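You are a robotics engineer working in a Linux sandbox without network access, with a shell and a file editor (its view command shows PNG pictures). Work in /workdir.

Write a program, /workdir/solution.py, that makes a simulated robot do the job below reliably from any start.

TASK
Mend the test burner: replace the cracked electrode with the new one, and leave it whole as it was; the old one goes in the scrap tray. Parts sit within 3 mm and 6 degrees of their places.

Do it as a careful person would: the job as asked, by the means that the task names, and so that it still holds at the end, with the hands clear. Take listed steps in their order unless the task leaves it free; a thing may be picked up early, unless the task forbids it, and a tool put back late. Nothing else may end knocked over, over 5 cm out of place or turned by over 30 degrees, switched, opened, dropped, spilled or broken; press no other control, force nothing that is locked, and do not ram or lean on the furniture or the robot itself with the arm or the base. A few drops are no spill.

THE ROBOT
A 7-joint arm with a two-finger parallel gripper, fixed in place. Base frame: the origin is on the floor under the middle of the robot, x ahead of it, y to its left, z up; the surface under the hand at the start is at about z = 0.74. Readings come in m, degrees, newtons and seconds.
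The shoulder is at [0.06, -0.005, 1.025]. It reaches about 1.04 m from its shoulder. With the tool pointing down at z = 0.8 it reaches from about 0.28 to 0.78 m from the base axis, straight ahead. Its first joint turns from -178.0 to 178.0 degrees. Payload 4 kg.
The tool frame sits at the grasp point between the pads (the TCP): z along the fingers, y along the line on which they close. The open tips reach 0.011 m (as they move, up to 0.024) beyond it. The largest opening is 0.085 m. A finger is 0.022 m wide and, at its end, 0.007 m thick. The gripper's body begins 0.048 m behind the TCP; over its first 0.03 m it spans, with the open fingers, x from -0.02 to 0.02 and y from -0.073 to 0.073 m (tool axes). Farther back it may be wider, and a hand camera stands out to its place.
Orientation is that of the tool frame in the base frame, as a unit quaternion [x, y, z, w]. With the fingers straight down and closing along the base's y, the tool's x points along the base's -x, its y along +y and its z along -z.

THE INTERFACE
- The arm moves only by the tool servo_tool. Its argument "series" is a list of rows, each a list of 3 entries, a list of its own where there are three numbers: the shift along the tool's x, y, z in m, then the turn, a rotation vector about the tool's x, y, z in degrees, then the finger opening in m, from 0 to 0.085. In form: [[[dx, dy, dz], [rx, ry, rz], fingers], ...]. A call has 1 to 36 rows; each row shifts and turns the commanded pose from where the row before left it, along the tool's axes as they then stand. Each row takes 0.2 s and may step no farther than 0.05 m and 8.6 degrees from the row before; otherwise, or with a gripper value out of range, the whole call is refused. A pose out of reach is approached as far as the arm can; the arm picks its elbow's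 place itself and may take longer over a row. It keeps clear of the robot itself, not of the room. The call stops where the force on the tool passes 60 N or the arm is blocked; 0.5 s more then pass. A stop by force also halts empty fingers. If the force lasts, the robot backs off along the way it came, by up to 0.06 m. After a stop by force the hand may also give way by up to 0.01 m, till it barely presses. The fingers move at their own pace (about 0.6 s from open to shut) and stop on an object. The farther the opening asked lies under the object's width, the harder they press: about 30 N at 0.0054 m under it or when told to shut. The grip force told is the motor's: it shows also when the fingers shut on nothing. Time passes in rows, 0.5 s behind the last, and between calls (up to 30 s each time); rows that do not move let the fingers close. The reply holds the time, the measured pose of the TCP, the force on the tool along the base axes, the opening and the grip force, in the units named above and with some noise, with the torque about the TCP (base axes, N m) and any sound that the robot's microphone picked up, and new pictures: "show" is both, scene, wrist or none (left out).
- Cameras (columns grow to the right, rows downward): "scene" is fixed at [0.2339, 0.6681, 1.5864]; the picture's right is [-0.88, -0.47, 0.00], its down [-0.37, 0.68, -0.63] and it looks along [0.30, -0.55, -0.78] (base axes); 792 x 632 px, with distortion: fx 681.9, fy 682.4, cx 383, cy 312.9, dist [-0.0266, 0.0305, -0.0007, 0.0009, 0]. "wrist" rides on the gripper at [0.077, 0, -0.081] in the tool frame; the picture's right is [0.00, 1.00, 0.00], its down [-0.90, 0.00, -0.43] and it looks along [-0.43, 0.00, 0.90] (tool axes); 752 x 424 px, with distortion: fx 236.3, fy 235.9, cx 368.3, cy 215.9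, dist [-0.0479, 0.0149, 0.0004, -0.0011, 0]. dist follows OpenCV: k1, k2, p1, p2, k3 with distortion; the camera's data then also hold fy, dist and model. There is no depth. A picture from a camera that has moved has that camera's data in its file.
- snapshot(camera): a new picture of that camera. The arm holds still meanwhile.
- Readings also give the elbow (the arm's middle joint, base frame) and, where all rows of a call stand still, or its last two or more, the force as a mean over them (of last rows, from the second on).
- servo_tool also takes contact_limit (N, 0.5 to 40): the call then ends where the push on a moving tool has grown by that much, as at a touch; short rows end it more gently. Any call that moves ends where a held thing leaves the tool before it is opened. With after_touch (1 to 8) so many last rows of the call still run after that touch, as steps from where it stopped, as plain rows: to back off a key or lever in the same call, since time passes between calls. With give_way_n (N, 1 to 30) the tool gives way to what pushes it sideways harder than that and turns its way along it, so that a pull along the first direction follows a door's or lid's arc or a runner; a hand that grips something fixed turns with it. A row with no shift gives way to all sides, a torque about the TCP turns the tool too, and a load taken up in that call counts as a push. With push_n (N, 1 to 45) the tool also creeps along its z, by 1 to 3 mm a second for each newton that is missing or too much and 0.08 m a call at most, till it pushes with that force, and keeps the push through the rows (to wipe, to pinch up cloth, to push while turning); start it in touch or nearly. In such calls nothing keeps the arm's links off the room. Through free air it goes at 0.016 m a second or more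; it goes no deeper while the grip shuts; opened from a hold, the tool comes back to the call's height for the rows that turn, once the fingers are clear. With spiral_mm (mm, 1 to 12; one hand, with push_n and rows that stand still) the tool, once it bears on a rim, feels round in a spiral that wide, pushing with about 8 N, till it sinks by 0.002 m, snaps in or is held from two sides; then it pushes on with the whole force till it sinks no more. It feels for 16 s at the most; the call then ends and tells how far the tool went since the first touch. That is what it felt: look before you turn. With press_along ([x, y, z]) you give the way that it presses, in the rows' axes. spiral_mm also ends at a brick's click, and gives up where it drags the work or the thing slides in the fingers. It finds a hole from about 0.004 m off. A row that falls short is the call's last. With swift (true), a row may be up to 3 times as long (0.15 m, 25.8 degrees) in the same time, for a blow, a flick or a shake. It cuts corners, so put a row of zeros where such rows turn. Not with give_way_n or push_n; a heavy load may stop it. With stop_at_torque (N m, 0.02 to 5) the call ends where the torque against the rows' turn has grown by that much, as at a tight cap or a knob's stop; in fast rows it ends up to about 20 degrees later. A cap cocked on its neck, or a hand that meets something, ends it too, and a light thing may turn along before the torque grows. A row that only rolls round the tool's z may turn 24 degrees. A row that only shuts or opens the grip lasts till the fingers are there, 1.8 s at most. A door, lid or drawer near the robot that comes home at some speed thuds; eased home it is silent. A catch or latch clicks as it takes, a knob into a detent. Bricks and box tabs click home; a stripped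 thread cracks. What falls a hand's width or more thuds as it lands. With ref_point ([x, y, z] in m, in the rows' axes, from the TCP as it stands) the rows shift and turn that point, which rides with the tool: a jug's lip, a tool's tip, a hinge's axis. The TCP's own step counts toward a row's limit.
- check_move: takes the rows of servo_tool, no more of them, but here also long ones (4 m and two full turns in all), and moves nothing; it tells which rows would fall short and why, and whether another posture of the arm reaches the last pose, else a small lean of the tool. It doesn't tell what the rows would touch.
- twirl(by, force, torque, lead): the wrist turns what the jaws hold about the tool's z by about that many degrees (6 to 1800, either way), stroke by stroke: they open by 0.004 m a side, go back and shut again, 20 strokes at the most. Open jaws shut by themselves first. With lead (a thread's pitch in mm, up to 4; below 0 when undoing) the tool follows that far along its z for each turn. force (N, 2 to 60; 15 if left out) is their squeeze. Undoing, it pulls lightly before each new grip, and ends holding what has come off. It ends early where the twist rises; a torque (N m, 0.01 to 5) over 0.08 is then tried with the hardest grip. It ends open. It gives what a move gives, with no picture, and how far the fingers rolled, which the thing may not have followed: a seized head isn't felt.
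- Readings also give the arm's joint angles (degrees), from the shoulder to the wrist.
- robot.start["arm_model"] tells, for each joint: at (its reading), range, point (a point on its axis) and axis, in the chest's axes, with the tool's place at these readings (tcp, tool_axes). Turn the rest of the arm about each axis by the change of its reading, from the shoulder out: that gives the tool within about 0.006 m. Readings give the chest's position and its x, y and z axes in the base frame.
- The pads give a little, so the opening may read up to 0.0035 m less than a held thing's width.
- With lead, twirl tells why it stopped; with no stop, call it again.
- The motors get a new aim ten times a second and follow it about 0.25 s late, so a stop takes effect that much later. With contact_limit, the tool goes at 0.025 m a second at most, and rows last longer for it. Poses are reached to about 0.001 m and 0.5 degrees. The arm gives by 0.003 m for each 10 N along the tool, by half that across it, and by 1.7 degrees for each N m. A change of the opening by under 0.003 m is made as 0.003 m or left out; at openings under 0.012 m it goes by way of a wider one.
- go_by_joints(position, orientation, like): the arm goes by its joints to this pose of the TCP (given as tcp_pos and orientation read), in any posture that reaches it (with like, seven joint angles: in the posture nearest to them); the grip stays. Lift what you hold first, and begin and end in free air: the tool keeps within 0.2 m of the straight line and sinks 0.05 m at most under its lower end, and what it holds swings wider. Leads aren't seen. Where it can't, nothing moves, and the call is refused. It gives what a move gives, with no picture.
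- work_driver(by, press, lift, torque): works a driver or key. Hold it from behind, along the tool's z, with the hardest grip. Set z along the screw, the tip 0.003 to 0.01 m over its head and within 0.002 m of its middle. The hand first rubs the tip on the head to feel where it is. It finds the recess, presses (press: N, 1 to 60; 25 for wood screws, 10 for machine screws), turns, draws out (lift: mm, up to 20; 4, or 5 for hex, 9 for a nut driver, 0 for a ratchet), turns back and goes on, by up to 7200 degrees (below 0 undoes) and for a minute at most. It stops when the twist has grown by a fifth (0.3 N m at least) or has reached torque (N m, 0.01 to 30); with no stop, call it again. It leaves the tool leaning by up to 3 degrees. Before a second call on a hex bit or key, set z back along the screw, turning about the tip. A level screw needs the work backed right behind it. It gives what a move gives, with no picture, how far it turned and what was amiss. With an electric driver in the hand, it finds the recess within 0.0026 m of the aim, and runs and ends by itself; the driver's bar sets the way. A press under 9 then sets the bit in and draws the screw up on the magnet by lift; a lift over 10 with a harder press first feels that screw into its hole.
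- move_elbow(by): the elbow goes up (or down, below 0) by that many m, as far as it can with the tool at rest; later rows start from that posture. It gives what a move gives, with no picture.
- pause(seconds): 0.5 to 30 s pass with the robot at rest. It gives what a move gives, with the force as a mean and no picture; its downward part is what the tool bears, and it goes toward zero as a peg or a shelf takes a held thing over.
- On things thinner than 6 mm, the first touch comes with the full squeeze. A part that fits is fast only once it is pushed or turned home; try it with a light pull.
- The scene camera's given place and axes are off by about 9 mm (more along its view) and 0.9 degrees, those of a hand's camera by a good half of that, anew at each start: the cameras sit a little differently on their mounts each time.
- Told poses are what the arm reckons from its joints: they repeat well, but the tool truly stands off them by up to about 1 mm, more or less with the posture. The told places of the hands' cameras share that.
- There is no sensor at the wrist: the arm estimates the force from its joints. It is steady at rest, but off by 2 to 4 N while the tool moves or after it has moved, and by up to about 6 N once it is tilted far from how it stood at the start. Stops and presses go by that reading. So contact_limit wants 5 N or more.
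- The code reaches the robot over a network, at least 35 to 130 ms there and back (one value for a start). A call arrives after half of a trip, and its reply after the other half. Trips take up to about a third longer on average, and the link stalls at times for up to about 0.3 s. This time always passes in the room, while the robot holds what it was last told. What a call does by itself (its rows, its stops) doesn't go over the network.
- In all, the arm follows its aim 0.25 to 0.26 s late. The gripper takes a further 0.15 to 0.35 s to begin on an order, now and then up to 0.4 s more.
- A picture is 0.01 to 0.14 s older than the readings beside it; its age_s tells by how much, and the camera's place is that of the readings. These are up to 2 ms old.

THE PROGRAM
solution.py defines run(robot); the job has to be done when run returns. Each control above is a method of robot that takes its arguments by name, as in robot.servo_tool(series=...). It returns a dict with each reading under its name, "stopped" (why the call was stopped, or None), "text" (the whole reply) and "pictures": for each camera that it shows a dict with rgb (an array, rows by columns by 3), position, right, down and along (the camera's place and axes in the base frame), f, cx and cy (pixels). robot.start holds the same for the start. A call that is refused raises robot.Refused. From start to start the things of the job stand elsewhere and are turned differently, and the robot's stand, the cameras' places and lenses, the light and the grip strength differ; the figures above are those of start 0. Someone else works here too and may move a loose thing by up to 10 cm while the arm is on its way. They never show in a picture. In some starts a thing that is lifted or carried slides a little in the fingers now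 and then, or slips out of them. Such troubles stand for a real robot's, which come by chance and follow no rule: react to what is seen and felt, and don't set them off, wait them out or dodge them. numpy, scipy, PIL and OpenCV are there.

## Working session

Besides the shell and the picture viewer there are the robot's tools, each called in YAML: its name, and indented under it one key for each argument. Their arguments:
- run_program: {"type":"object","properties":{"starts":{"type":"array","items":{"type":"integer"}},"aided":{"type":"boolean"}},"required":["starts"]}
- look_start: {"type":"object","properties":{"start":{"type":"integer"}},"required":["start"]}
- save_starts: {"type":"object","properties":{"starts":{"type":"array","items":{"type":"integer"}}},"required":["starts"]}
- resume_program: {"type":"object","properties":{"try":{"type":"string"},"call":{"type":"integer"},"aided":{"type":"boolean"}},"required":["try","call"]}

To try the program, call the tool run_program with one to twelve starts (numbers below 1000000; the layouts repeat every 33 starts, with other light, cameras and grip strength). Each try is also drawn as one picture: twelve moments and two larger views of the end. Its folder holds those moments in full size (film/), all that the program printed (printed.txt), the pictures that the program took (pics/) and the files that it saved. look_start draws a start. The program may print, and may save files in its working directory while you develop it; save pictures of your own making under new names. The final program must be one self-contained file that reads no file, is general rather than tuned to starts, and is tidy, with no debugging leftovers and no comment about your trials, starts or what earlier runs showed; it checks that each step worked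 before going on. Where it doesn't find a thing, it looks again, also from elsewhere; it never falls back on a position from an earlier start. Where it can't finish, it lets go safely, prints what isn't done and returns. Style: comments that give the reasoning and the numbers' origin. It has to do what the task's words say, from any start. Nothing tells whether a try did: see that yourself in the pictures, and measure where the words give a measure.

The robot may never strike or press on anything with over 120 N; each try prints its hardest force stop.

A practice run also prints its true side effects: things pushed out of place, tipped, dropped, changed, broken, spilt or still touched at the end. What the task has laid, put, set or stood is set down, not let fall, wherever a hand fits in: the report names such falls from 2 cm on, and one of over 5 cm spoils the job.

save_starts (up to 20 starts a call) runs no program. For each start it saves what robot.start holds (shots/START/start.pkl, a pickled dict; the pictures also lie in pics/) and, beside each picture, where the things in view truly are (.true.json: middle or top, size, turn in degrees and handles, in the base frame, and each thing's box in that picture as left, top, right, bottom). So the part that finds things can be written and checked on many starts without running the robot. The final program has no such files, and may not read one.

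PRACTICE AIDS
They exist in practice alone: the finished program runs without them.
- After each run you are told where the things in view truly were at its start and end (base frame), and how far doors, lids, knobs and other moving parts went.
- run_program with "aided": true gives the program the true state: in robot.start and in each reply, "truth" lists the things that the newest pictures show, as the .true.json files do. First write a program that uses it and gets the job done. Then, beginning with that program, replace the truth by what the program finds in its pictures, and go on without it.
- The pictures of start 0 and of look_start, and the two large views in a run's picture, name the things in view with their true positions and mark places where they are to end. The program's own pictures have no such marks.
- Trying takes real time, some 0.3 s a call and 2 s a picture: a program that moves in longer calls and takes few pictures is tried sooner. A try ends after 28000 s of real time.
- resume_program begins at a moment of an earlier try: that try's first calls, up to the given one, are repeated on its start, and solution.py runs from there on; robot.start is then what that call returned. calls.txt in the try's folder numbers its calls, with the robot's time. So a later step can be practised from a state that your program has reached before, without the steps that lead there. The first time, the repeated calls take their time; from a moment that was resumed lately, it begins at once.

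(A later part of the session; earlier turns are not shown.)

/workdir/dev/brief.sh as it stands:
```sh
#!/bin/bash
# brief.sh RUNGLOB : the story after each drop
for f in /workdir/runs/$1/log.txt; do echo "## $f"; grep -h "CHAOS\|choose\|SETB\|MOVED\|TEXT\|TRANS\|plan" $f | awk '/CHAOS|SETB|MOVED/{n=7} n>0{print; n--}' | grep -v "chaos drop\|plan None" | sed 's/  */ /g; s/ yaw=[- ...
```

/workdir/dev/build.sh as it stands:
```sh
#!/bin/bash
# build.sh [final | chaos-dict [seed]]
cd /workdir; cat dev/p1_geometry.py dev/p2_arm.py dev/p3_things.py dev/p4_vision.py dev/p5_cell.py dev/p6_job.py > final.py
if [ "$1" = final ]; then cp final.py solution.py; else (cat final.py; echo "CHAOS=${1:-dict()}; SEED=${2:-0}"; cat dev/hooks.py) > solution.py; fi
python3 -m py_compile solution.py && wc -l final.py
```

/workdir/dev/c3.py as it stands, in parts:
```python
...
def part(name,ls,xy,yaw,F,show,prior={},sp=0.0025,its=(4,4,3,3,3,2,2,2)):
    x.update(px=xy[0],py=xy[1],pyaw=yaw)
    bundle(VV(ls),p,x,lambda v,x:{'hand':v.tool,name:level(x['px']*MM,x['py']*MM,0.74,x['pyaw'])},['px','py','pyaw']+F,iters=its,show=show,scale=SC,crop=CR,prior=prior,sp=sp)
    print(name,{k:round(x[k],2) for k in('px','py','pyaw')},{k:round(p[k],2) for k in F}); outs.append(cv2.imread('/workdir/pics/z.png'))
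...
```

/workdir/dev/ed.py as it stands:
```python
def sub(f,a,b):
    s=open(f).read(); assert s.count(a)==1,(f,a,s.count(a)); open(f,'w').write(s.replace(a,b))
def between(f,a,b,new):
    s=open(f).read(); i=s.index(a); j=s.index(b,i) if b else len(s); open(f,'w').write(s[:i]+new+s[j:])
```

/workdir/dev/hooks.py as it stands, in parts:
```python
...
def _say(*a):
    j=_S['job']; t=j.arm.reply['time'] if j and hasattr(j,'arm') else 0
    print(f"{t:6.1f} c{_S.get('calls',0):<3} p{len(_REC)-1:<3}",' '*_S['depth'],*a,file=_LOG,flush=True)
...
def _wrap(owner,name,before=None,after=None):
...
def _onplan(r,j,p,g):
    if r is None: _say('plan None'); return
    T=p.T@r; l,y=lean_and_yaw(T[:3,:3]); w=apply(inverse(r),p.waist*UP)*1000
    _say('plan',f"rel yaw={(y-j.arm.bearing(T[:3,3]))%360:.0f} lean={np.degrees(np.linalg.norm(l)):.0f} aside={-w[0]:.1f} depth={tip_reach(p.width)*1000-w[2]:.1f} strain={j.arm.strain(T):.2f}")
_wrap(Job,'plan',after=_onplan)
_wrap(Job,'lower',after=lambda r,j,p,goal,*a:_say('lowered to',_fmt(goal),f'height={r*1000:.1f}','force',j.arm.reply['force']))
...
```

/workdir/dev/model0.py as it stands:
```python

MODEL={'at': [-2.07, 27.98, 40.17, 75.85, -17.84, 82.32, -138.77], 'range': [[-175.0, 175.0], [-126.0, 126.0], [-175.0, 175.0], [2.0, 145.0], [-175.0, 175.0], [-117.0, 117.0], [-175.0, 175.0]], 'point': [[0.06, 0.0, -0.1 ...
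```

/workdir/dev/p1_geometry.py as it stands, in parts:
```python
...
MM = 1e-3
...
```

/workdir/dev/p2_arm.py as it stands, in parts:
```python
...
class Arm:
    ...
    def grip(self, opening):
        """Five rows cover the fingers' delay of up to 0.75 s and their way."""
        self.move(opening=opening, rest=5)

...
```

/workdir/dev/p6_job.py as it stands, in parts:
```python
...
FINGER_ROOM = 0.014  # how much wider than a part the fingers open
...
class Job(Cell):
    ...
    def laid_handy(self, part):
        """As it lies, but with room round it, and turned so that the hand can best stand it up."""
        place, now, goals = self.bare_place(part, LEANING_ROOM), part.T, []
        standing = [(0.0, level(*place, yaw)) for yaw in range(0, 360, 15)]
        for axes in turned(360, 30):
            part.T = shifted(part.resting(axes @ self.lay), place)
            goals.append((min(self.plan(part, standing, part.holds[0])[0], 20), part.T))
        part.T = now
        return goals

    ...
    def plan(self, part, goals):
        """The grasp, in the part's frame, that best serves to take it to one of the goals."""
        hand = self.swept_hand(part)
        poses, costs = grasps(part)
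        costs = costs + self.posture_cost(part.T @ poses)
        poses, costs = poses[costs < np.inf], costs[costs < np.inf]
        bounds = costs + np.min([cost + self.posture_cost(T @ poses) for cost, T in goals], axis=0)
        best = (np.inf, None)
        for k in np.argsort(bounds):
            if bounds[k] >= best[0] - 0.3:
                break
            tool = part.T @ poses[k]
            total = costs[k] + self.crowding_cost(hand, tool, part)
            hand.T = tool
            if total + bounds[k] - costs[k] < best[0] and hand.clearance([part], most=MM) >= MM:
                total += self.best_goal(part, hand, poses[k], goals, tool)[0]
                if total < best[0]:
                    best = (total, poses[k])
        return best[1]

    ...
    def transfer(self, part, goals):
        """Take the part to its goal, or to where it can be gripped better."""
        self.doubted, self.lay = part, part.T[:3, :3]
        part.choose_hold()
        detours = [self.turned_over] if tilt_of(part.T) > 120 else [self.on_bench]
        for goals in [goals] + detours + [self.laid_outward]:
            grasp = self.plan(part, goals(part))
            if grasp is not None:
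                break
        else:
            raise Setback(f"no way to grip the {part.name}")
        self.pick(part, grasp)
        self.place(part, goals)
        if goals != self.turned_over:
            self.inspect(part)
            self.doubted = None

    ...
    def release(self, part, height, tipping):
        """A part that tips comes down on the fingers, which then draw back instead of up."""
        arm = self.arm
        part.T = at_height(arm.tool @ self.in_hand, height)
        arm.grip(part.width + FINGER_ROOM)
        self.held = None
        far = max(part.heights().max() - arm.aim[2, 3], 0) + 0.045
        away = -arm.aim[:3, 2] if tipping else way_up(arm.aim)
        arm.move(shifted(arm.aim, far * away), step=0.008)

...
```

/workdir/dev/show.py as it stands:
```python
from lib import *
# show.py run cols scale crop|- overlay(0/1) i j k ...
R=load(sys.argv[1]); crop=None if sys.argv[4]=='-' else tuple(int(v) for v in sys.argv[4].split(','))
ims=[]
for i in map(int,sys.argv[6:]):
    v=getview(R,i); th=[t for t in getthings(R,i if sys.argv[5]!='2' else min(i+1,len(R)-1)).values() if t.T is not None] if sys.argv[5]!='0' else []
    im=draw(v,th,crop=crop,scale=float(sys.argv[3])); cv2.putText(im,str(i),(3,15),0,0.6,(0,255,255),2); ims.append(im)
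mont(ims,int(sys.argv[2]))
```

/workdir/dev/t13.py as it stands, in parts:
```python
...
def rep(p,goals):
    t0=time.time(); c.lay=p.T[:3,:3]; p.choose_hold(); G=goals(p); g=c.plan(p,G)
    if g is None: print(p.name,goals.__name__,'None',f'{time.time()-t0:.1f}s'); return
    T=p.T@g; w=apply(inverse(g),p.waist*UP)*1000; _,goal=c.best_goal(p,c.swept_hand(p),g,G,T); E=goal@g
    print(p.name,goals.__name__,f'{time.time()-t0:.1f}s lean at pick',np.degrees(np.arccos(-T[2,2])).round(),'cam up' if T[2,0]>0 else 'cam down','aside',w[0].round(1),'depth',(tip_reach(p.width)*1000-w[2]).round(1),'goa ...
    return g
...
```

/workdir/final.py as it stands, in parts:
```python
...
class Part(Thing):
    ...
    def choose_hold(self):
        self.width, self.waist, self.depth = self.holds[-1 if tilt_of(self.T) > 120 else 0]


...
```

```bash
cd /workdir/dev; python3 - <<'E'
from ed import *
sub('p6_job.py','self.plan(part, standing, part.holds[0])[0]','self.plan(part, standing)[0]')
sub('p6_job.py','''        """The grasp, in the part's frame, that best serves to take it to one of the goals."""''','''        """The cost and the pose, in the part's frame, of the best grasp for one of the goals."""''')
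sub('p6_job.py','''                    best = (total, poses[k])
        return best[1]''','''                    best = (total, poses[k])
        return best''')
between('p6_job.py','        part.choose_hold()','            if grasp is not None','''        ways = [goals, self.turned_over if part.upside_down else self.on_bench, self.laid_handy]
        for goals, hold in itertools.product(ways, part.holds[::-1 if part.upside_down else 1]):
            part.width, part.waist, part.depth = hold
            _, grasp = self.plan(part, goals(part))
''')
sub('hooks.py',"    if r is None: _say('plan None'); return\n","    r=r[1]\n    if _S['depth']>2 or len(g)==24 and p.T is not None and 0: pass\n    if r is None: _say('plan None'); return\n")
sub('hooks.py',"_wrap(Job,'plan',after=_onplan)","_wrap(Job,'plan',after=lambda *a:_S.get('quiet') or _onplan(*a))\n_wrap(Job,'laid_handy',before=lambda *a:_S.update(quiet=1),after=lambda r,*a:(_S.update(quiet=0),_say('plan handy',np.round([c for c,_ in r],1))))")
sub('hooks.py',"    if _S['depth']>2 or len(g)==24 and p.T is not None and 0: pass\n","")
sub('hooks.py',"""f"rel yaw=""","""f"w={p.width*1000:.0f} rel yaw=""")
sub('t13.py','p.choose_hold(); G=goals(p); g=c.plan(p,G)','G=goals(p); g=c.plan(p,G)[1]')
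E
sed -n '/def transfer/,/def confirm/p' p6_job.py; ./build.sh "dict(**{'cracked electrode':0.5,'new electrode':1},max=2,each=1,edge=(-0.05,0.005))" 3
```

```text
    def transfer(self, part, goals):
        """Take the part to its goal, or to where it can be gripped better."""
        self.doubted, self.lay = part, part.T[:3, :3]
        ways = [goals, self.turned_over if part.upside_down else self.on_bench, self.laid_handy]
        for goals, hold in itertools.product(ways, part.holds[::-1 if part.upside_down else 1]):
            part.width, part.waist, part.depth = hold
            _, grasp = self.plan(part, goals(part))
            if grasp is not None:
                break
        else:
            raise Setback(f"no way to grip the {part.name}")
        self.pick(part, grasp)
        self.place(part, goals)
        if goals != self.turned_over:
            self.inspect(part)
            self.doubted = None

    def confirm(self, part, within):
1751 final.py
```

run_program:
  starts: [35,37,42,43,44,45]
  aided: true

```text
start 35: the program ran to its end; ended at 530 s after 228 calls; force stops 0; side effects: none; picture: runs/028_start35/film.png
truly, at the start (base frame, m): new electrode middle [0.526, 0.464, 0.759], turned -70.0 degrees; flame crown middle [0.368, 0.438, 0.789], turned -135.0 degrees; enamel cap middle [0.368, 0.438, 0.807], turned -45.0 degrees; pan support middle [0.368, 0.438, 0.801], turned -45.0 degrees; cracked electrode middle [0.346, 0.416, 0.792], turned -45.0 degrees; scrap tray top [0.191, 0.686, 0.746], turned -45.0 degrees
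truly, at the end (base frame, m): new electrode middle [0.346, 0.417, 0.792], turned 51.0 degrees; flame crown middle [0.368, 0.439, 0.789], turned -133.0 degrees; enamel cap middle [0.368, 0.438, 0.807], turned -45.0 degrees; pan support middle [0.367, 0.438, 0.801], turned -45.0 degrees; electrode board middle [0.545, 0.332, 0.749], turned -45.0 degrees; leaflet middle [0.641, 0.585, 0.873], turned -34.0 degrees; scrap tray middle [0.191, 0.686, 0.757], turned -45.0 degrees
chaos new electrode
Trying again: chaos drop.
moved seen 55
Trying again: the flame crown is not where it was.
The burner is whole again with the new electrode; the old one is in the scrap tray.

start 37: the program ran to its end; ended at 571 s after 244 calls; force stops 0; side effects: none; picture: runs/028_start37/film.png
truly, at the start (base frame, m): new electrode middle [0.471, 0.262, 0.759], turned -141.0 degrees; flame crown middle [0.403, 0.403, 0.789], turned -135.0 degrees; enamel cap middle [0.403, 0.403, 0.807], turned -45.0 degrees; pan support middle [0.403, 0.403, 0.801], turned -45.0 degrees; cracked electrode middle [0.381, 0.381, 0.792], turned -45.0 degrees; scrap tray top [0.226, 0.65, 0.746], turned -45.0 degrees; scrap tray middle [0.226, 0.65, 0.757], turned -45.0 degrees; electrode board middle [0.58, 0.297, 0.749], turned -45.0 degrees; leaflet middle [0.645, 0.527, 0.873], turned -38.0 degrees
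truly, at the end (base frame, m): new electrode middle [0.382, 0.381, 0.792], turned -136.0 degrees; flame crown middle [0.404, 0.402, 0.789], turned -136.0 degrees; enamel cap middle [0.403, 0.402, 0.807], turned -45.0 degrees; pan support middle [0.404, 0.403, 0.801], turned -45.0 degrees; cracked electrode middle [0.227, 0.652, 0.765], turned -86.0 degrees; scrap tray top [0.226, 0.651, 0.746], turned -45.0 degrees; electrode board middle [0.58, 0.297, 0.749], turned -45.0 degrees; leaflet middle [0.645, 0.527, 0.873], turned -38.0 degrees; scrap tray middle [0.226, 0.651, 0.757], turned -45.0 degrees
Trying again: the flame crown is not where it was set down.
chaos cracked electrode
Trying again: chaos drop.
chaos new electrode
Trying again: chaos drop.
The burner is whole again with the new electrode; the old one is in the scrap tray.

start 42: the program ran to its end; ended at 439 s after 195 calls; force stops 0; side effects: none; picture: runs/028_start42/film.png
truly, at the start (base frame, m): new electrode middle [0.571, 0.345, 0.759], turned -94.0 degrees; flame crown middle [0.333, 0.545, 0.789], turned -135.0 degrees; enamel cap middle [0.332, 0.544, 0.807], turned -45.0 degrees; pan support middle [0.332, 0.544, 0.801], turned -45.0 degrees; cracked electrode middle [0.311, 0.522, 0.792], turned -45.0 degrees; scrap tray top [0.156, 0.792, 0.746], turned -45.0 degrees
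truly, at the end (base frame, m): new electrode middle [0.31, 0.522, 0.792], turned -86.0 degrees; flame crown middle [0.333, 0.544, 0.789], turned -135.0 degrees; enamel cap middle [0.332, 0.543, 0.807], turned -45.0 degrees; pan support middle [0.332, 0.545, 0.801], turned -45.0 degrees; electrode board middle [0.509, 0.438, 0.749], turned -45.0 degrees; leaflet middle [0.588, 0.628, 0.873], turned -42.0 degrees; scrap tray middle [0.156, 0.792, 0.757], turned -45.0 degrees
chaos new electrode
Trying again: chaos drop.
The burner is whole again with the new electrode; the old one is in the scrap tray.

start 43: the program ran to its end; ended at 451 s after 201 calls; force stops 0; side effects: none; picture: runs/028_start43/film.png
truly, at the start (base frame, m): new electrode middle [0.769, 0.376, 0.759], turned -62.0 degrees; flame crown middle [0.439, 0.438, 0.789], turned -135.0 degrees; enamel cap middle [0.438, 0.438, 0.807], turned -45.0 degrees; pan support middle [0.438, 0.438, 0.801], turned -45.0 degrees; cracked electrode middle [0.417, 0.416, 0.792], turned -45.0 degrees; scrap tray top [0.262, 0.686, 0.746], turned -45.0 degrees; electrode board middle [0.615, 0.332, 0.749], turned -45.0 degrees
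truly, at the end (base frame, m): new electrode middle [0.416, 0.417, 0.792], turned -95.0 degrees; flame crown middle [0.439, 0.438, 0.789], turned -138.0 degrees; enamel cap middle [0.438, 0.438, 0.807], turned -45.0 degrees; pan support middle [0.438, 0.439, 0.801], turned -45.0 degrees; cracked electrode middle [0.262, 0.687, 0.765], turned -5.0 degrees; scrap tray top [0.262, 0.686, 0.746], turned -45.0 degrees; electrode board middle [0.615, 0.332, 0.749], turned -45.0 degrees; leaflet middle [0.595, 0.685, 0.873], turned -38.0 degrees; scrap tray middle [0.262, 0.686, 0.757], turned -45.0 degrees
Trying again: the flame crown is not where it was set down.
chaos new electrode
Trying again: chaos drop.
The burner is whole again with the new electrode; the old one is in the scrap tray.

start 44: the program ran to its end; ended at 535 s after 223 calls; force stops 0; side effects: none; picture: runs/028_start44/film.png
truly, at the start (base frame, m): new electrode middle [0.685, 0.349, 0.759], turned 11.0 degrees; flame crown middle [0.439, 0.439, 0.789], turned -135.0 degrees; enamel cap middle [0.438, 0.438, 0.807], turned -45.0 degrees; pan support middle [0.438, 0.438, 0.801], turned -45.0 degrees; cracked electrode middle [0.416, 0.416, 0.792], turned -45.0 degrees; scrap tray top [0.262, 0.686, 0.746], turned -45.0 degrees; scrap tray middle [0.262, 0.686, 0.757], turned -45.0 degrees
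truly, at the end (base frame, m): new electrode middle [0.417, 0.416, 0.792], turned 161.0 degrees; flame crown middle [0.439, 0.439, 0.789], turned -135.0 degrees; enamel cap middle [0.438, 0.439, 0.807], turned -45.0 degrees; pan support middle [0.439, 0.439, 0.801], turned -45.0 degrees; electrode board middle [0.615, 0.332, 0.749], turned -45.0 degrees; leaflet middle [0.709, 0.588, 0.873], turned -39.0 degrees; scrap tray middle [0.262, 0.686, 0.757], turned -45.0 degrees
Trying again: the flame crown is not where it was set down.
chaos new electrode
Trying again: chaos drop.
The burner is whole again with the new electrode; the old one is in the scrap tray.

start 45: the program ran to its end; ended at 431 s after 196 calls; force stops 0; side effects: none; picture: runs/028_start45/film.png
truly, at the start (base frame, m): new electrode middle [0.665, -0.169, 0.759], turned 97.0 degrees; flame crown middle [0.52, 0.0, 0.789], turned 180.0 degrees; enamel cap middle [0.52, 0.0, 0.807], turned -90.0 degrees; pan support middle [0.52, 0.0, 0.801], turned -90.0 degrees; cracked electrode middle [0.489, 0.0, 0.792], turned -90.0 degrees; scrap tray top [0.57, 0.3, 0.746], turned -90.0 degrees; scrap tray middle [0.57, 0.3, 0.757], turned -90.0 degrees
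truly, at the end (base frame, m): new electrode middle [0.488, 0.0, 0.792], turned 106.0 degrees; flame crown middle [0.52, -0.001, 0.789], turned 178.0 degrees; enamel cap middle [0.52, 0.0, 0.807], turned -89.0 degrees; pan support middle [0.52, -0.001, 0.801], turned -90.0 degrees; cracked electrode middle [0.571, 0.3, 0.765], turned -90.0 degrees; scrap tray top [0.57, 0.3, 0.746], turned -90.0 degrees; electrode board middle [0.57, -0.2, 0.749], turned -90.0 degrees; leaflet middle [0.803, 0.128, 0.873], turned -92.0 degrees; scrap tray middle [0.57, 0.3, 0.757], turned -90.0 degrees
chaos new electrode
Trying again: chaos drop.
The burner is whole again with the new electrode; the old one is in the scrap tray.
```

```bash
cd /workdir/dev; cat rel.py | head -40; for r in 028_start37 028_start43 028_start44 028_start35; do grep -B9 -A9 "crown is not where it was" ../runs/$r/log.txt | grep "grip\|lowered\|SETB\|choose\|measure flame\|MISS" | sed 's/  */ /g' | cut -c1-230 | tail -7; echo; done
```

```text
from lib import *
import glob
for run in sorted(sum((glob.glob(f'/workdir/runs/{p}_start*') for p in sys.argv[1:]),[])):
    n=run.split('/')[-1]
    try: R=load(n)
    except: continue
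    for i in range(1,len(R)-1):
        if R[i-1]['held'] and not R[i]['held']:
            nm=R[i-1]['held']; 
            if 'elec' in nm: continue
            tn={'cap':'enamel cap'}.get(nm,nm)
            a,b,c=[truth(R[k],tn) for k in (i-1,i,i+1)]
            P=R[i]['poses'][nm]
            if not(a and b and c) or P is None: continue
            H=R[i]['hand']; d=(np.array(b['centre'])-a['centre'])*1000
            seat=np.linalg.norm(P[:2,3]-R[i]['poses']['burner'][:2,3])<0.01
            if seat: continue
            H0=R[i-1]['hand']; dh=(H[:3,3]-H0[:3,3])*1000
            e=(d-dh); e[2]=0; m=(e@H[:3,:3])[:2]
            if 'crown' in nm or np.abs(m).max()>1.6: print(n,nm,i,'moved in tool xy',m,'then',(np.array(c['centre'])-b['centre'])*1000,'yaw',a['yaw'],b['yaw'],c['yaw'],'tilt',a['tilt'],b['tilt'],'inhand',apply(R[i-1]['in_hand'],[0,0,.029])*1000,'lean',round(180-tilt_of(H0),1))
 260.6 c92 p35 lowered to uvz=[ 85.73 155.08 0. ] yaw=0.3 tilt=0.0 height=-0.6 force [-1.2, -0.6, 7.1]
 270.4 c97 p37 measure flame crown [36, 37] 0.36 uvz=[ 85.85 155.61 1.16] yaw=4.6 tilt=0.6 moved=[-0.3 -0.1 1.16] ERR=[1.36 6.01 0.56] true yaw=-134.0 tilt=0
 270.4 c97 p37 SETBACK inspect the flame crown is not where it was set down
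 282.5 c102 p39 measure flame crown [38, 39] 0.86 uvz=[ 78.98 151.88 -0.12] yaw=-45.4 tilt=0.0 moved=[ 0.73 -1.37 -0.12] ERR=[-0.91 -1.37 -0.72] true yaw=-134.0 tilt=0
 282.5 c102 p39 measure flame crown [38, 39] 0.64 uvz=[ 78.5 151.66 34.68] yaw=131.0 tilt=180.0 moved=[6.51 1.12 1.38] ERR=[-1.12 -1.87 0.78] true yaw=-134.0 tilt=0
 282.5 c102 p39 choose flame crown True uvz=[ 78.98 151.88 -0.12] yaw=-45.4 tilt=0.0 ERR=[-0.91 -1.37 -0.72] true yaw=-134.0 tilt=0
 282.5 c102 p39 measure flame crown [38, 39] 0.89 uvz=[ 78.98 151.86 -0.12] yaw=1.1 tilt=0.0 moved=[ 0.01 -0. 0. ] ERR=[-0.9 -1.36 -0.72] true yaw=-134.0 tilt=0

 198.5 c76 p27 measure flame crown [26, 27] 0.35 uvz=[ -48.73 -161.84 0.42] yaw=-44.4 tilt=1.3 moved=[0.21 0.5 0.42] ERR=[7.96 5.79 0.28] true yaw=-177.0 tilt=0
 198.5 c76 p27 SETBACK inspect the flame crown is not where it was set down
 209.9 c81 p29 measure flame crown [28, 29] 0.87 uvz=[ -58.29 -159.76 0.02] yaw=-42.4 tilt=0.0 moved=[1.06 0.95 0.02] ERR=[ 0.02 0.74 -0.11] true yaw=-177.0 tilt=0
 209.9 c81 p29 measure flame crown [28, 29] 0.62 uvz=[ -58.96 -159.67 34.57] yaw=133.6 tilt=180.0 moved=[0.47 6.55 1.27] ERR=[-0.56 0.34 1.14] true yaw=-177.0 tilt=0
 209.9 c81 p29 measure flame crown [28, 29] 0.54 uvz=[ 1.78 -8.4 32.01] yaw=-9.6 tilt=0.0 moved=[ 7.21 -4.68 0.01] ERR=[-64.69 150.19 31.88] true yaw=-177.0 tilt=0
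 209.9 c81 p29 choose flame crown True uvz=[ -58.29 -159.76 0.02] yaw=-42.4 tilt=0.0 ERR=[ 0.02 0.74 -0.11] true yaw=-177.0 tilt=0
 209.9 c81 p29 measure flame crown [28, 29] 0.87 uvz=[ -58.28 -159.76 0.02] yaw=-42.3 tilt=0.0 moved=[0.01 0.01 0. ] ERR=[ 0.03 0.76 -0.11] true yaw=-177.0 tilt=0

 186.2 c71 p25 lowered to uvz=[ -42.49 -197.98 0. ] yaw=-44.6 tilt=0.0 height=0.1 force [-0.7, -0.4, 0.3]
 195.5 c76 p27 measure flame crown [26, 27] 0.31 uvz=[ -42.68 -197.79 -0.73] yaw=-42.6 tilt=0.7 moved=[ 0.29 -0.35 -0.73] ERR=[-7.74 -5.12 -0.13] true yaw=-178.0 tilt=0
 195.5 c76 p27 SETBACK inspect the flame crown is not where it was set down
 208.2 c82 p29 measure flame crown [28, 29] 0.84 uvz=[ -33.39 -200.18 -0.02] yaw=-42.5 tilt=0.1 moved=[-0.94 -1. -0.02] ERR=[ 0.32 -0.12 0.58] true yaw=-178.0 tilt=0
 208.2 c82 p29 measure flame crown [28, 29] 0.60 uvz=[ -33.76 -200.11 34.72] yaw=135.7 tilt=180.0 moved=[ 4.74 -4.23 1.42] ERR=[-0. -0.35 2.03] true yaw=-178.0 tilt=0
 208.2 c82 p29 choose flame crown True uvz=[ -33.39 -200.18 -0.02] yaw=-42.5 tilt=0.1 ERR=[ 0.32 -0.12 0.58] true yaw=-178.0 tilt=0
 208.2 c82 p29 measure flame crown [28, 29] 0.84 uvz=[ -33.39 -200.17 -0.02] yaw=-42.6 tilt=0.1 moved=[-0. 0. 0.] ERR=[ 0.32 -0.12 0.58] true yaw=-178.0 tilt=0

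 396.1 c159 p55 measure flame crown [55] 0.82 uvz=[-136.81 -172.55 0.27] yaw=-45.4 tilt=0.2 moved=[-0. 0. -0.] ERR=[-1.1 0.35 0.19] true yaw=179.0 tilt=0
 396.1 c159 p55 measure flame crown [55] 0.84 uvz=[-136.73 -172.53 0.4 ] yaw=-45.5 tilt=0.2 moved=[0.03 0.09 0.13] ERR=[-1.07 0.44 0.32] true yaw=179.0 tilt=0
 396.1 c159 p55 SETBACK confirm the flame crown is not where it was
 411.5 c165 p57 measure flame crown [56, 57] 0.91 uvz=[-136.43 -172.84 0.25] yaw=-45.6 tilt=0.0 moved=[ 0.47 -0.08 0.25] ERR=[-0.6 0.36 0.17] true yaw=179.0 tilt=0
 411.5 c165 p57 measure flame crown [56, 57] 0.61 uvz=[-136.93 -172.78 35.03] yaw=135.5 tilt=180.0 moved=[ 6.03 -3.38 1.73] ERR=[-1.04 0.06 1.66] true yaw=179.0 tilt=0
 411.5 c165 p57 choose flame crown True uvz=[-136.43 -172.84 0.25] yaw=-45.6 tilt=0.0 ERR=[-0.6 0.36 0.17] true yaw=179.0 tilt=0
 411.5 c165 p57 measure flame crown [56, 57] 0.91 uvz=[-136.43 -172.84 0.25] yaw=-45.6 tilt=0.0 moved=[0. 0. 0.] ERR=[-0.6 0.36 0.17] true yaw=179.0 tilt=0
```

```bash
cd /workdir; cat > solution.py <<'E'
import numpy as np
def run(robot):
    def rep(tag,r):
        t=[x for x in r.get('truth',[]) if x['name']=='flame crown']
        print(tag,r['tcp_pos'],r['finger_gap'],r['finger_force'],r['force'],t and (np.round(t[0]['centre'],4),t[0]['tilt']))
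    Z=[0,0,0]
    rep('hold',robot.servo_tool(series=[[Z,Z,0.0]],show='wrist'))
    for g in (0.043,0.046,0.049,0.053,0.0596,0.07):
        rep(g,robot.servo_tool(series=[[Z,Z,g]]*3,show='wrist'))
E
```

```text
(no output)
```

resume_program:
  try: "028_start44"
  call: 71
  aided: true

```text
start 44: the program ran to its end; ended at 195 s after 7 calls; force stops 0; side effects: none; picture: runs/029_start44/film.png
truly, at the start (base frame, m): new electrode middle [0.685, 0.349, 0.759], turned 11.0 degrees; flame crown middle [0.439, 0.439, 0.789], turned -135.0 degrees; enamel cap middle [0.438, 0.438, 0.807], turned -45.0 degrees; pan support middle [0.438, 0.438, 0.801], turned -45.0 degrees; cracked electrode middle [0.416, 0.416, 0.792], turned -45.0 degrees; scrap tray top [0.262, 0.686, 0.746], turned -45.0 degrees; scrap tray middle [0.262, 0.686, 0.757], turned -45.0 degrees
truly, at the end (base frame, m): new electrode middle [0.685, 0.349, 0.759], turned 11.0 degrees; flame crown middle [0.549, 0.268, 0.757], turned -179.0 degrees; pan support middle [0.459, 0.218, 0.771], turned -60.0 degrees; scrap tray top [0.262, 0.686, 0.746], turned -45.0 degrees; electrode board middle [0.615, 0.332, 0.749], turned -45.0 degrees; leaflet middle [0.709, 0.588, 0.873], turned -39.0 degrees; supply pack middle [0.983, 0.375, 0.77], turned -52.0 degrees
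hold [0.549, 0.2698, 0.7861] 0.0456 42.8 [-0.6, -0.4, 0.2] (array([0.548, 0.269, 0.757]), 1)
0.043 [0.549, 0.2697, 0.7861] 0.0456 22.9 [-0.4, -0.3, -0.1] (array([0.548, 0.269, 0.757]), 1)
0.046 [0.5491, 0.2696, 0.7863] 0.0459 0.2 [-0.2, -0.4, 0.4] (array([0.549, 0.268, 0.757]), 2)
0.049 [0.549, 0.2697, 0.7864] 0.0487 0.1 [-0.4, -0.3, 0.0] (array([0.549, 0.268, 0.757]), 0)
0.053 [0.549, 0.2697, 0.7863] 0.0527 0.0 [-0.4, -0.4, -0.1] (array([0.549, 0.268, 0.757]), 0)
0.0596 [0.549, 0.2697, 0.7863] 0.0601 0.1 [-0.4, -0.4, -0.1] (array([0.549, 0.268, 0.757]), 0)
0.07 [0.549, 0.2697, 0.7863] 0.0701 0.0 [-0.4, -0.4, -0.1] (array([0.549, 0.268, 0.757]), 0)
```

```bash
cd /workdir; sed -i 's/    rep(.hold.*/    pass/; s/for g in (.*):/for g in (0.0596,0.0596,0.075):/; s/\]\*3,/]*5,/' solution.py; cat solution.py | tail -4
```

```text
    Z=[0,0,0]
    pass
    for g in (0.0596,0.0596,0.075):
        rep(g,robot.servo_tool(series=[[Z,Z,g]]*5,show='wrist'))
```

resume_program:
  try: "028_start44"
  call: 71
  aided: true

```text
start 44: the program ran to its end; ended at 192 s after 3 calls; force stops 0; side effects: none; picture: runs/030_start44/film.png
truly, at the start (base frame, m): new electrode middle [0.685, 0.349, 0.759], turned 11.0 degrees; flame crown middle [0.439, 0.439, 0.789], turned -135.0 degrees; enamel cap middle [0.438, 0.438, 0.807], turned -45.0 degrees; pan support middle [0.438, 0.438, 0.801], turned -45.0 degrees; cracked electrode middle [0.416, 0.416, 0.792], turned -45.0 degrees; scrap tray top [0.262, 0.686, 0.746], turned -45.0 degrees; scrap tray middle [0.262, 0.686, 0.757], turned -45.0 degrees
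truly, at the end (base frame, m): new electrode middle [0.685, 0.349, 0.759], turned 11.0 degrees; flame crown middle [0.557, 0.274, 0.757], turned -178.0 degrees; pan support middle [0.459, 0.218, 0.771], turned -60.0 degrees; scrap tray top [0.262, 0.686, 0.746], turned -45.0 degrees; electrode board middle [0.615, 0.332, 0.749], turned -45.0 degrees; leaflet middle [0.709, 0.588, 0.873], turned -39.0 degrees; supply pack middle [0.983, 0.375, 0.77], turned -52.0 degrees
0.0596 [0.549, 0.2697, 0.7861] 0.0595 0.1 [-0.3, -0.3, -0.1] (array([0.555, 0.273, 0.758]), 5)
0.0596 [0.549, 0.2697, 0.786] 0.0595 0.1 [-0.3, -0.2, -0.2] (array([0.555, 0.273, 0.758]), 5)
0.075 [0.549, 0.2697, 0.786] 0.0756 0.0 [-0.3, -0.4, 0.0] (array([0.557, 0.274, 0.757]), 0)
```

```bash
cd /workdir; python3 - <<'E'
s=open('solution.py').read()
s=s[:s.index('    pass')]+"""    rep('a',robot.servo_tool(series=[[Z,Z,0.0426]]*4+[[Z,Z,0.0596]]*5,show='wrist'))
"""
open('solution.py','w').write(s)
E
```

```text
(no output)
```

resume_program:
  try: "028_start44"
  call: 71
  aided: true

```text
start 44: the program ran to its end; ended at 189 s after 1 calls; force stops 0; side effects: burner crown is still touched; picture: runs/031_start44/film.png
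truly, at the start (base frame, m): new electrode middle [0.685, 0.349, 0.759], turned 11.0 degrees; flame crown middle [0.439, 0.439, 0.789], turned -135.0 degrees; enamel cap middle [0.438, 0.438, 0.807], turned -45.0 degrees; pan support middle [0.438, 0.438, 0.801], turned -45.0 degrees; cracked electrode middle [0.416, 0.416, 0.792], turned -45.0 degrees; scrap tray top [0.262, 0.686, 0.746], turned -45.0 degrees; scrap tray middle [0.262, 0.686, 0.757], turned -45.0 degrees
truly, at the end (base frame, m): new electrode middle [0.685, 0.349, 0.759], turned 11.0 degrees; flame crown middle [0.555, 0.273, 0.758], turned -178.0 degrees; pan support middle [0.459, 0.218, 0.771], turned -60.0 degrees; scrap tray top [0.262, 0.686, 0.746], turned -45.0 degrees; electrode board middle [0.615, 0.332, 0.749], turned -45.0 degrees; leaflet middle [0.709, 0.588, 0.873], turned -39.0 degrees; supply pack middle [0.983, 0.375, 0.77], turned -52.0 degrees
a [0.549, 0.2698, 0.7861] 0.0595 0.2 [-0.3, -0.1, 0.0] (array([0.555, 0.273, 0.758]), 5)
```

```bash
cd /workdir; sed -i 's/\[\[Z,Z,0.0426\]\]\*4+/[[Z,Z,0.046]]*5+[[Z,Z,0.049]]*3+/' solution.py; tail -1 solution.py; grep "lowered" runs/028_start43/log.txt | sed -n 3p | cut -c1-120;  grep "lowered" runs/027_start41/log.txt | sed -n '1p;3p' | cut -c1-120
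```

```text
    rep('a',robot.servo_tool(series=[[Z,Z,0.046]]*5+[[Z,Z,0.049]]*3+[[Z,Z,0.0596]]*5,show='wrist'))
 189.2 c71  p25      lowered to uvz=[ -49.67 -162.58    0.  ] yaw=-44.7 tilt=0.0 height=-0.5 force [1.2, 0.6, 0.1]
 116.2 c33  p11      lowered to uvz=[-139.73  160.23    0.  ] yaw=-0.0 tilt=0.0 height=0.6 force [1.1, -0.7, -2.9]
 209.6 c78  p27      lowered to uvz=[-29.73 160.05   0.  ] yaw=-14.9 tilt=0.0 height=0.4 force [0.0, 1.1, 1.6]
```

resume_program:
  try: "028_start44"
  call: 71
  aided: true

```text
start 44: the program ran to its end; ended at 190 s after 1 calls; force stops 0; side effects: none; picture: runs/032_start44/film.png
truly, at the start (base frame, m): new electrode middle [0.685, 0.349, 0.759], turned 11.0 degrees; flame crown middle [0.439, 0.439, 0.789], turned -135.0 degrees; enamel cap middle [0.438, 0.438, 0.807], turned -45.0 degrees; pan support middle [0.438, 0.438, 0.801], turned -45.0 degrees; cracked electrode middle [0.416, 0.416, 0.792], turned -45.0 degrees; scrap tray top [0.262, 0.686, 0.746], turned -45.0 degrees; scrap tray middle [0.262, 0.686, 0.757], turned -45.0 degrees
truly, at the end (base frame, m): new electrode middle [0.685, 0.349, 0.759], turned 11.0 degrees; flame crown middle [0.549, 0.269, 0.757], turned -179.0 degrees; pan support middle [0.459, 0.218, 0.771], turned -60.0 degrees; scrap tray top [0.262, 0.686, 0.746], turned -45.0 degrees; electrode board middle [0.615, 0.332, 0.749], turned -45.0 degrees; leaflet middle [0.709, 0.588, 0.873], turned -39.0 degrees; supply pack middle [0.983, 0.375, 0.77], turned -52.0 degrees
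a [0.549, 0.2697, 0.7861] 0.0595 0.1 [-0.3, -0.3, -0.1] (array([0.549, 0.269, 0.757]), 0)
```

resume_program:
  try: "028_start37"
  call: 92
  aided: true

```text
start 37: the program ran to its end; ended at 264 s after 1 calls; force stops 0; side effects: none; picture: runs/033_start37/film.png
truly, at the start (base frame, m): new electrode middle [0.471, 0.262, 0.759], turned -141.0 degrees; flame crown middle [0.403, 0.403, 0.789], turned -135.0 degrees; enamel cap middle [0.403, 0.403, 0.807], turned -45.0 degrees; pan support middle [0.403, 0.403, 0.801], turned -45.0 degrees; cracked electrode middle [0.381, 0.381, 0.792], turned -45.0 degrees; scrap tray top [0.226, 0.65, 0.746], turned -45.0 degrees; scrap tray middle [0.226, 0.65, 0.757], turned -45.0 degrees; electrode board middle [0.58, 0.297, 0.749], turned -45.0 degrees; leaflet middle [0.645, 0.527, 0.873], turned -38.0 degrees
truly, at the end (base frame, m): new electrode middle [0.471, 0.262, 0.759], turned -141.0 degrees; flame crown middle [0.353, 0.573, 0.757], turned -134.0 degrees; enamel cap middle [0.293, 0.511, 0.747], turned -45.0 degrees; pan support middle [0.194, 0.403, 0.771], turned -45.0 degrees; cracked electrode middle [0.381, 0.381, 0.792], turned -45.0 degrees; scrap tray top [0.226, 0.65, 0.746], turned -45.0 degrees; scrap tray middle [0.226, 0.65, 0.757], turned -45.0 degrees; leaflet middle [0.645, 0.527, 0.873], turned -38.0 degrees; electrode board middle [0.58, 0.297, 0.749], turned -45.0 degrees
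a [0.3529, 0.572, 0.7842] 0.0605 0.0 [-0.3, 1.7, -0.8] (array([0.353, 0.573, 0.757]), 0)
```

```bash
cd /workdir/dev; python3 - <<'E'
from ed import *
sub('p6_job.py','''        arm.grip(part.width + FINGER_ROOM)
        self.held = None
        far''','''        for room in (0.4 * MM, 3.5 * MM, FINGER_ROOM):  # opened in one go, a pad may take it along
            arm.grip(part.width + room)
        self.held = None
        far''')
E
./build.sh "dict(**{'pan support':0.8},max=2,each=2)" 5
```

```text
1752 final.py
```

run_program:
  starts: [46,47,48,49,50,51]
  aided: true

```text
start 46: the program ran to its end; ended at 481 s after 206 calls; force stops 0; side effects: none; picture: runs/034_start46/film.png
truly, at the start (base frame, m): new electrode middle [0.409, -0.064, 0.759], turned -122.0 degrees; flame crown middle [0.52, 0.0, 0.789], turned 180.0 degrees; enamel cap middle [0.52, 0.0, 0.807], turned -90.0 degrees; pan support middle [0.52, 0.0, 0.801], turned -90.0 degrees; cracked electrode middle [0.489, 0.0, 0.792], turned -90.0 degrees; scrap tray top [0.57, 0.3, 0.746], turned -90.0 degrees; scrap tray middle [0.57, 0.3, 0.757], turned -90.0 degrees
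truly, at the end (base frame, m): new electrode middle [0.489, 0.0, 0.792], turned -121.0 degrees; flame crown middle [0.52, 0.0, 0.789], turned 179.0 degrees; enamel cap middle [0.52, 0.0, 0.807], turned -90.0 degrees; pan support middle [0.52, 0.0, 0.801], turned -90.0 degrees; cracked electrode middle [0.57, 0.301, 0.765], turned -70.0 degrees; scrap tray top [0.57, 0.3, 0.746], turned -90.0 degrees; leaflet middle [0.738, -0.105, 0.873], turned -95.0 degrees; electrode board middle [0.57, -0.2, 0.749], turned -90.0 degrees; scrap tray middle [0.57, 0.3, 0.757], turned -90.0 degrees
chaos pan support
Trying again: chaos drop.
chaos pan support
Trying again: chaos drop.
The burner is whole again with the new electrode; the old one is in the scrap tray.

start 47: the program ran to its end; ended at 424 s after 192 calls; force stops 0; side effects: none; picture: runs/034_start47/film.png
truly, at the start (base frame, m): new electrode middle [0.597, 0.132, 0.759], turned -71.0 degrees; flame crown middle [0.52, 0.2, 0.789], turned 180.0 degrees; enamel cap middle [0.52, 0.2, 0.807], turned -90.0 degrees; pan support middle [0.52, 0.2, 0.801], turned -90.0 degrees; cracked electrode middle [0.489, 0.2, 0.792], turned -90.0 degrees; scrap tray top [0.57, 0.5, 0.746], turned -90.0 degrees; electrode board middle [0.57, 0.0, 0.749], turned -90.0 degrees
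truly, at the end (base frame, m): new electrode middle [0.489, 0.2, 0.792], turned -72.0 degrees; flame crown middle [0.521, 0.2, 0.789], turned 179.0 degrees; enamel cap middle [0.519, 0.2, 0.807], turned -90.0 degrees; pan support middle [0.521, 0.2, 0.801], turned -90.0 degrees; cracked electrode middle [0.57, 0.5, 0.765], turned -30.0 degrees; scrap tray top [0.57, 0.5, 0.746], turned -90.0 degrees; electrode board middle [0.57, 0.0, 0.749], turned -90.0 degrees; leaflet middle [0.804, 0.151, 0.873], turned -102.0 degrees; scrap tray middle [0.57, 0.5, 0.757], turned -90.0 degrees
The burner is whole again with the new electrode; the old one is in the scrap tray.

start 48: the program ran to its end; ended at 509 s after 224 calls; force stops 0; side effects: none; picture: runs/034_start48/film.png
truly, at the start (base frame, m): new electrode middle [0.417, 0.379, 0.759], turned 100.0 degrees; flame crown middle [0.439, 0.509, 0.789], turned -135.0 degrees; enamel cap middle [0.439, 0.509, 0.807], turned -45.0 degrees; pan support middle [0.439, 0.509, 0.801], turned -45.0 degrees; cracked electrode middle [0.417, 0.487, 0.792], turned -45.0 degrees; scrap tray top [0.262, 0.757, 0.746], turned -45.0 degrees
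truly, at the end (base frame, m): new electrode middle [0.417, 0.487, 0.792], turned 105.0 degrees; flame crown middle [0.439, 0.509, 0.789], turned -135.0 degrees; enamel cap middle [0.439, 0.509, 0.807], turned -46.0 degrees; pan support middle [0.438, 0.51, 0.801], turned -45.0 degrees; cracked electrode middle [0.263, 0.759, 0.765], turned 16.0 degrees; scrap tray top [0.262, 0.757, 0.746], turned -45.0 degrees; electrode board middle [0.615, 0.403, 0.749], turned -45.0 degrees; leaflet middle [0.638, 0.712, 0.873], turned -49.0 degrees; scrap tray middle [0.262, 0.757, 0.757], turned -45.0 degrees
chaos pan support
Trying again: chaos drop.
chaos pan support
Trying again: chaos drop.
Trying again: the arm was stopped: stopped in row 10: the held thing left the tool; the commanded pose is now the measured one.
moved seen 49
The burner is whole again with the new electrode; the old one is in the scrap tray.

start 49: the program ran to its end; ended at 423 s after 72 calls; force stops 0; side effects: none; picture: runs/034_start49/film.png
truly, at the start (base frame, m): new electrode middle [0.43, 0.005, 0.759], turned 119.0 degrees; flame crown middle [0.52, 0.2, 0.789], turned 180.0 degrees; enamel cap middle [0.52, 0.2, 0.807], turned -90.0 degrees; pan support middle [0.52, 0.2, 0.801], turned -90.0 degrees; cracked electrode middle [0.489, 0.2, 0.792], turned -90.0 degrees; scrap tray top [0.57, 0.5, 0.746], turned -90.0 degrees; electrode board middle [0.57, 0.0, 0.749], turned -90.0 degrees; leaflet middle [0.81, 0.151, 0.873], turned -77.0 degrees
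truly, at the end (base frame, m): new electrode middle [0.43, 0.005, 0.759], turned 119.0 degrees; flame crown middle [0.52, 0.2, 0.789], turned 180.0 degrees; enamel cap middle [0.52, 0.2, 0.807], turned -90.0 degrees; pan support middle [0.355, 0.308, 0.77], turned -120.0 degrees; cracked electrode middle [0.489, 0.2, 0.792], turned -90.0 degrees; scrap tray middle [0.57, 0.5, 0.757], turned -90.0 degrees
chaos pan support
Trying again: chaos drop.
Stopped, since the pan support was not found. Not done: the cracked electrode is not in the scrap tray; the new electrode is not on the burner; the pan support is not on the burner.

start 50: the program ran to its end; ended at 537 s after 226 calls; force stops 0; side effects: none; picture: runs/034_start50/film.png
truly, at the start (base frame, m): new electrode middle [0.31, 0.317, 0.759], turned -145.0 degrees; flame crown middle [0.297, 0.509, 0.789], turned -135.0 degrees; enamel cap middle [0.297, 0.509, 0.807], turned -45.0 degrees; pan support middle [0.297, 0.509, 0.801], turned -45.0 degrees; cracked electrode middle [0.275, 0.487, 0.792], turned -45.0 degrees; scrap tray top [0.12, 0.757, 0.746], turned -45.0 degrees; electrode board middle [0.474, 0.403, 0.749], turned -45.0 degrees
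truly, at the end (base frame, m): new electrode middle [0.276, 0.488, 0.792], turned -143.0 degrees; flame crown middle [0.298, 0.51, 0.789], turned -137.0 degrees; enamel cap middle [0.298, 0.51, 0.807], turned -45.0 degrees; pan support middle [0.298, 0.51, 0.801], turned -45.0 degrees; cracked electrode middle [0.12, 0.757, 0.765], turned -85.0 degrees; scrap tray top [0.12, 0.757, 0.746], turned -45.0 degrees; electrode board middle [0.474, 0.403, 0.749], turned -45.0 degrees; leaflet middle [0.511, 0.667, 0.873], turned -57.0 degrees; scrap tray middle [0.12, 0.757, 0.757], turned -45.0 degrees
chaos pan support
Trying again: chaos drop.
chaos pan support
Trying again: chaos drop.
The burner is whole again with the new electrode; the old one is in the scrap tray.

start 51: the program ran to its end; ended at 484 s after 227 calls; force stops 0; side effects: none; picture: runs/034_start51/film.png
truly, at the start (base frame, m): new electrode middle [0.331, 0.381, 0.759], turned 142.0 degrees; flame crown middle [0.332, 0.545, 0.789], turned -135.0 degrees; enamel cap middle [0.332, 0.544, 0.807], turned -45.0 degrees; pan support middle [0.332, 0.544, 0.801], turned -45.0 degrees; cracked electrode middle [0.31, 0.523, 0.792], turned -45.0 degrees; scrap tray top [0.156, 0.792, 0.746], turned -45.0 degrees
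truly, at the end (base frame, m): new electrode middle [0.31, 0.523, 0.792], turned 148.0 degrees; flame crown middle [0.332, 0.544, 0.789], turned -136.0 degrees; enamel cap middle [0.332, 0.544, 0.807], turned -45.0 degrees; pan support middle [0.333, 0.545, 0.801], turned -45.0 degrees; cracked electrode middle [0.155, 0.793, 0.765], turned -85.0 degrees; scrap tray top [0.156, 0.792, 0.746], turned -45.0 degrees; electrode board middle [0.509, 0.438, 0.749], turned -45.0 degrees; leaflet middle [0.41, 0.784, 0.873], turned -46.0 degrees; scrap tray middle [0.156, 0.792, 0.757], turned -45.0 degrees
chaos pan support
Trying again: chaos drop.
chaos pan support
Trying again: chaos drop.
The burner is whole again with the new electrode; the old one is in the scrap tray.
```

```bash
cd /workdir; dev/brief.sh "034_start49" | head; grep -h "CHAOS" -A14 runs/034_start49/log.txt | cut -c1-200 | head -20; cd dev; python3 show.py 034_start49 2 1.0 - 0 10 11 12 13
```

```text
## /workdir/runs/034_start49/log.txt
p10 CHAOS drop pan support uvz=[-48.61 48.57 83.33] tilt=0.2
p12 choose pan support False None 
p12 choose pan support False None 
p14 choose pan support False None 
p14 choose pan support False None 
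p16 choose pan support False None 
p16 choose pan support False None 
p28 SETBACK locate the pan support was not found
 110.3 c31  p10       CHAOS drop pan support uvz=[-48.61  48.57  83.33] yaw=0.1 tilt=0.2
 112.3 c32  p10       SETBACK travel chaos drop
 112.3 c32  p10    free_hand
 113.1 c33  p10    LOCATE pan support
 121.9 c38  p12     choose pan support False None 
 121.9 c38  p12     choose pan support False None 
 159.9 c42  p14     choose pan support False None 
 159.9 c42  p14     choose pan support False None 
 199.3 c46  p16     choose pan support False None 
 199.3 c46  p16      measure pan support [15, 16] 0.50 uvz=[-164.37  108.01    0.63] yaw=60.4 tilt=0.4 moved=[ 0.33 -0.13  0.63]   ERR=[0.4 0.1 0.9] true yaw=-120.0 tilt=180
 199.3 c46  p16      measure pan support [15, 16] 0.51 uvz=[-163.91  107.97    0.45] yaw=60.4 tilt=1.3 moved=[ 3.28 -0.11  0.44]   ERR=[0.35 0.12 0.71] true yaw=-120.0 tilt=180
 199.3 c46  p16     choose pan support False None 
 237.7 c50  p18     choose pan support False None 
 237.7 c50  p18     choose pan support False None 
 276.2 c54  p20     choose pan support False None 
```

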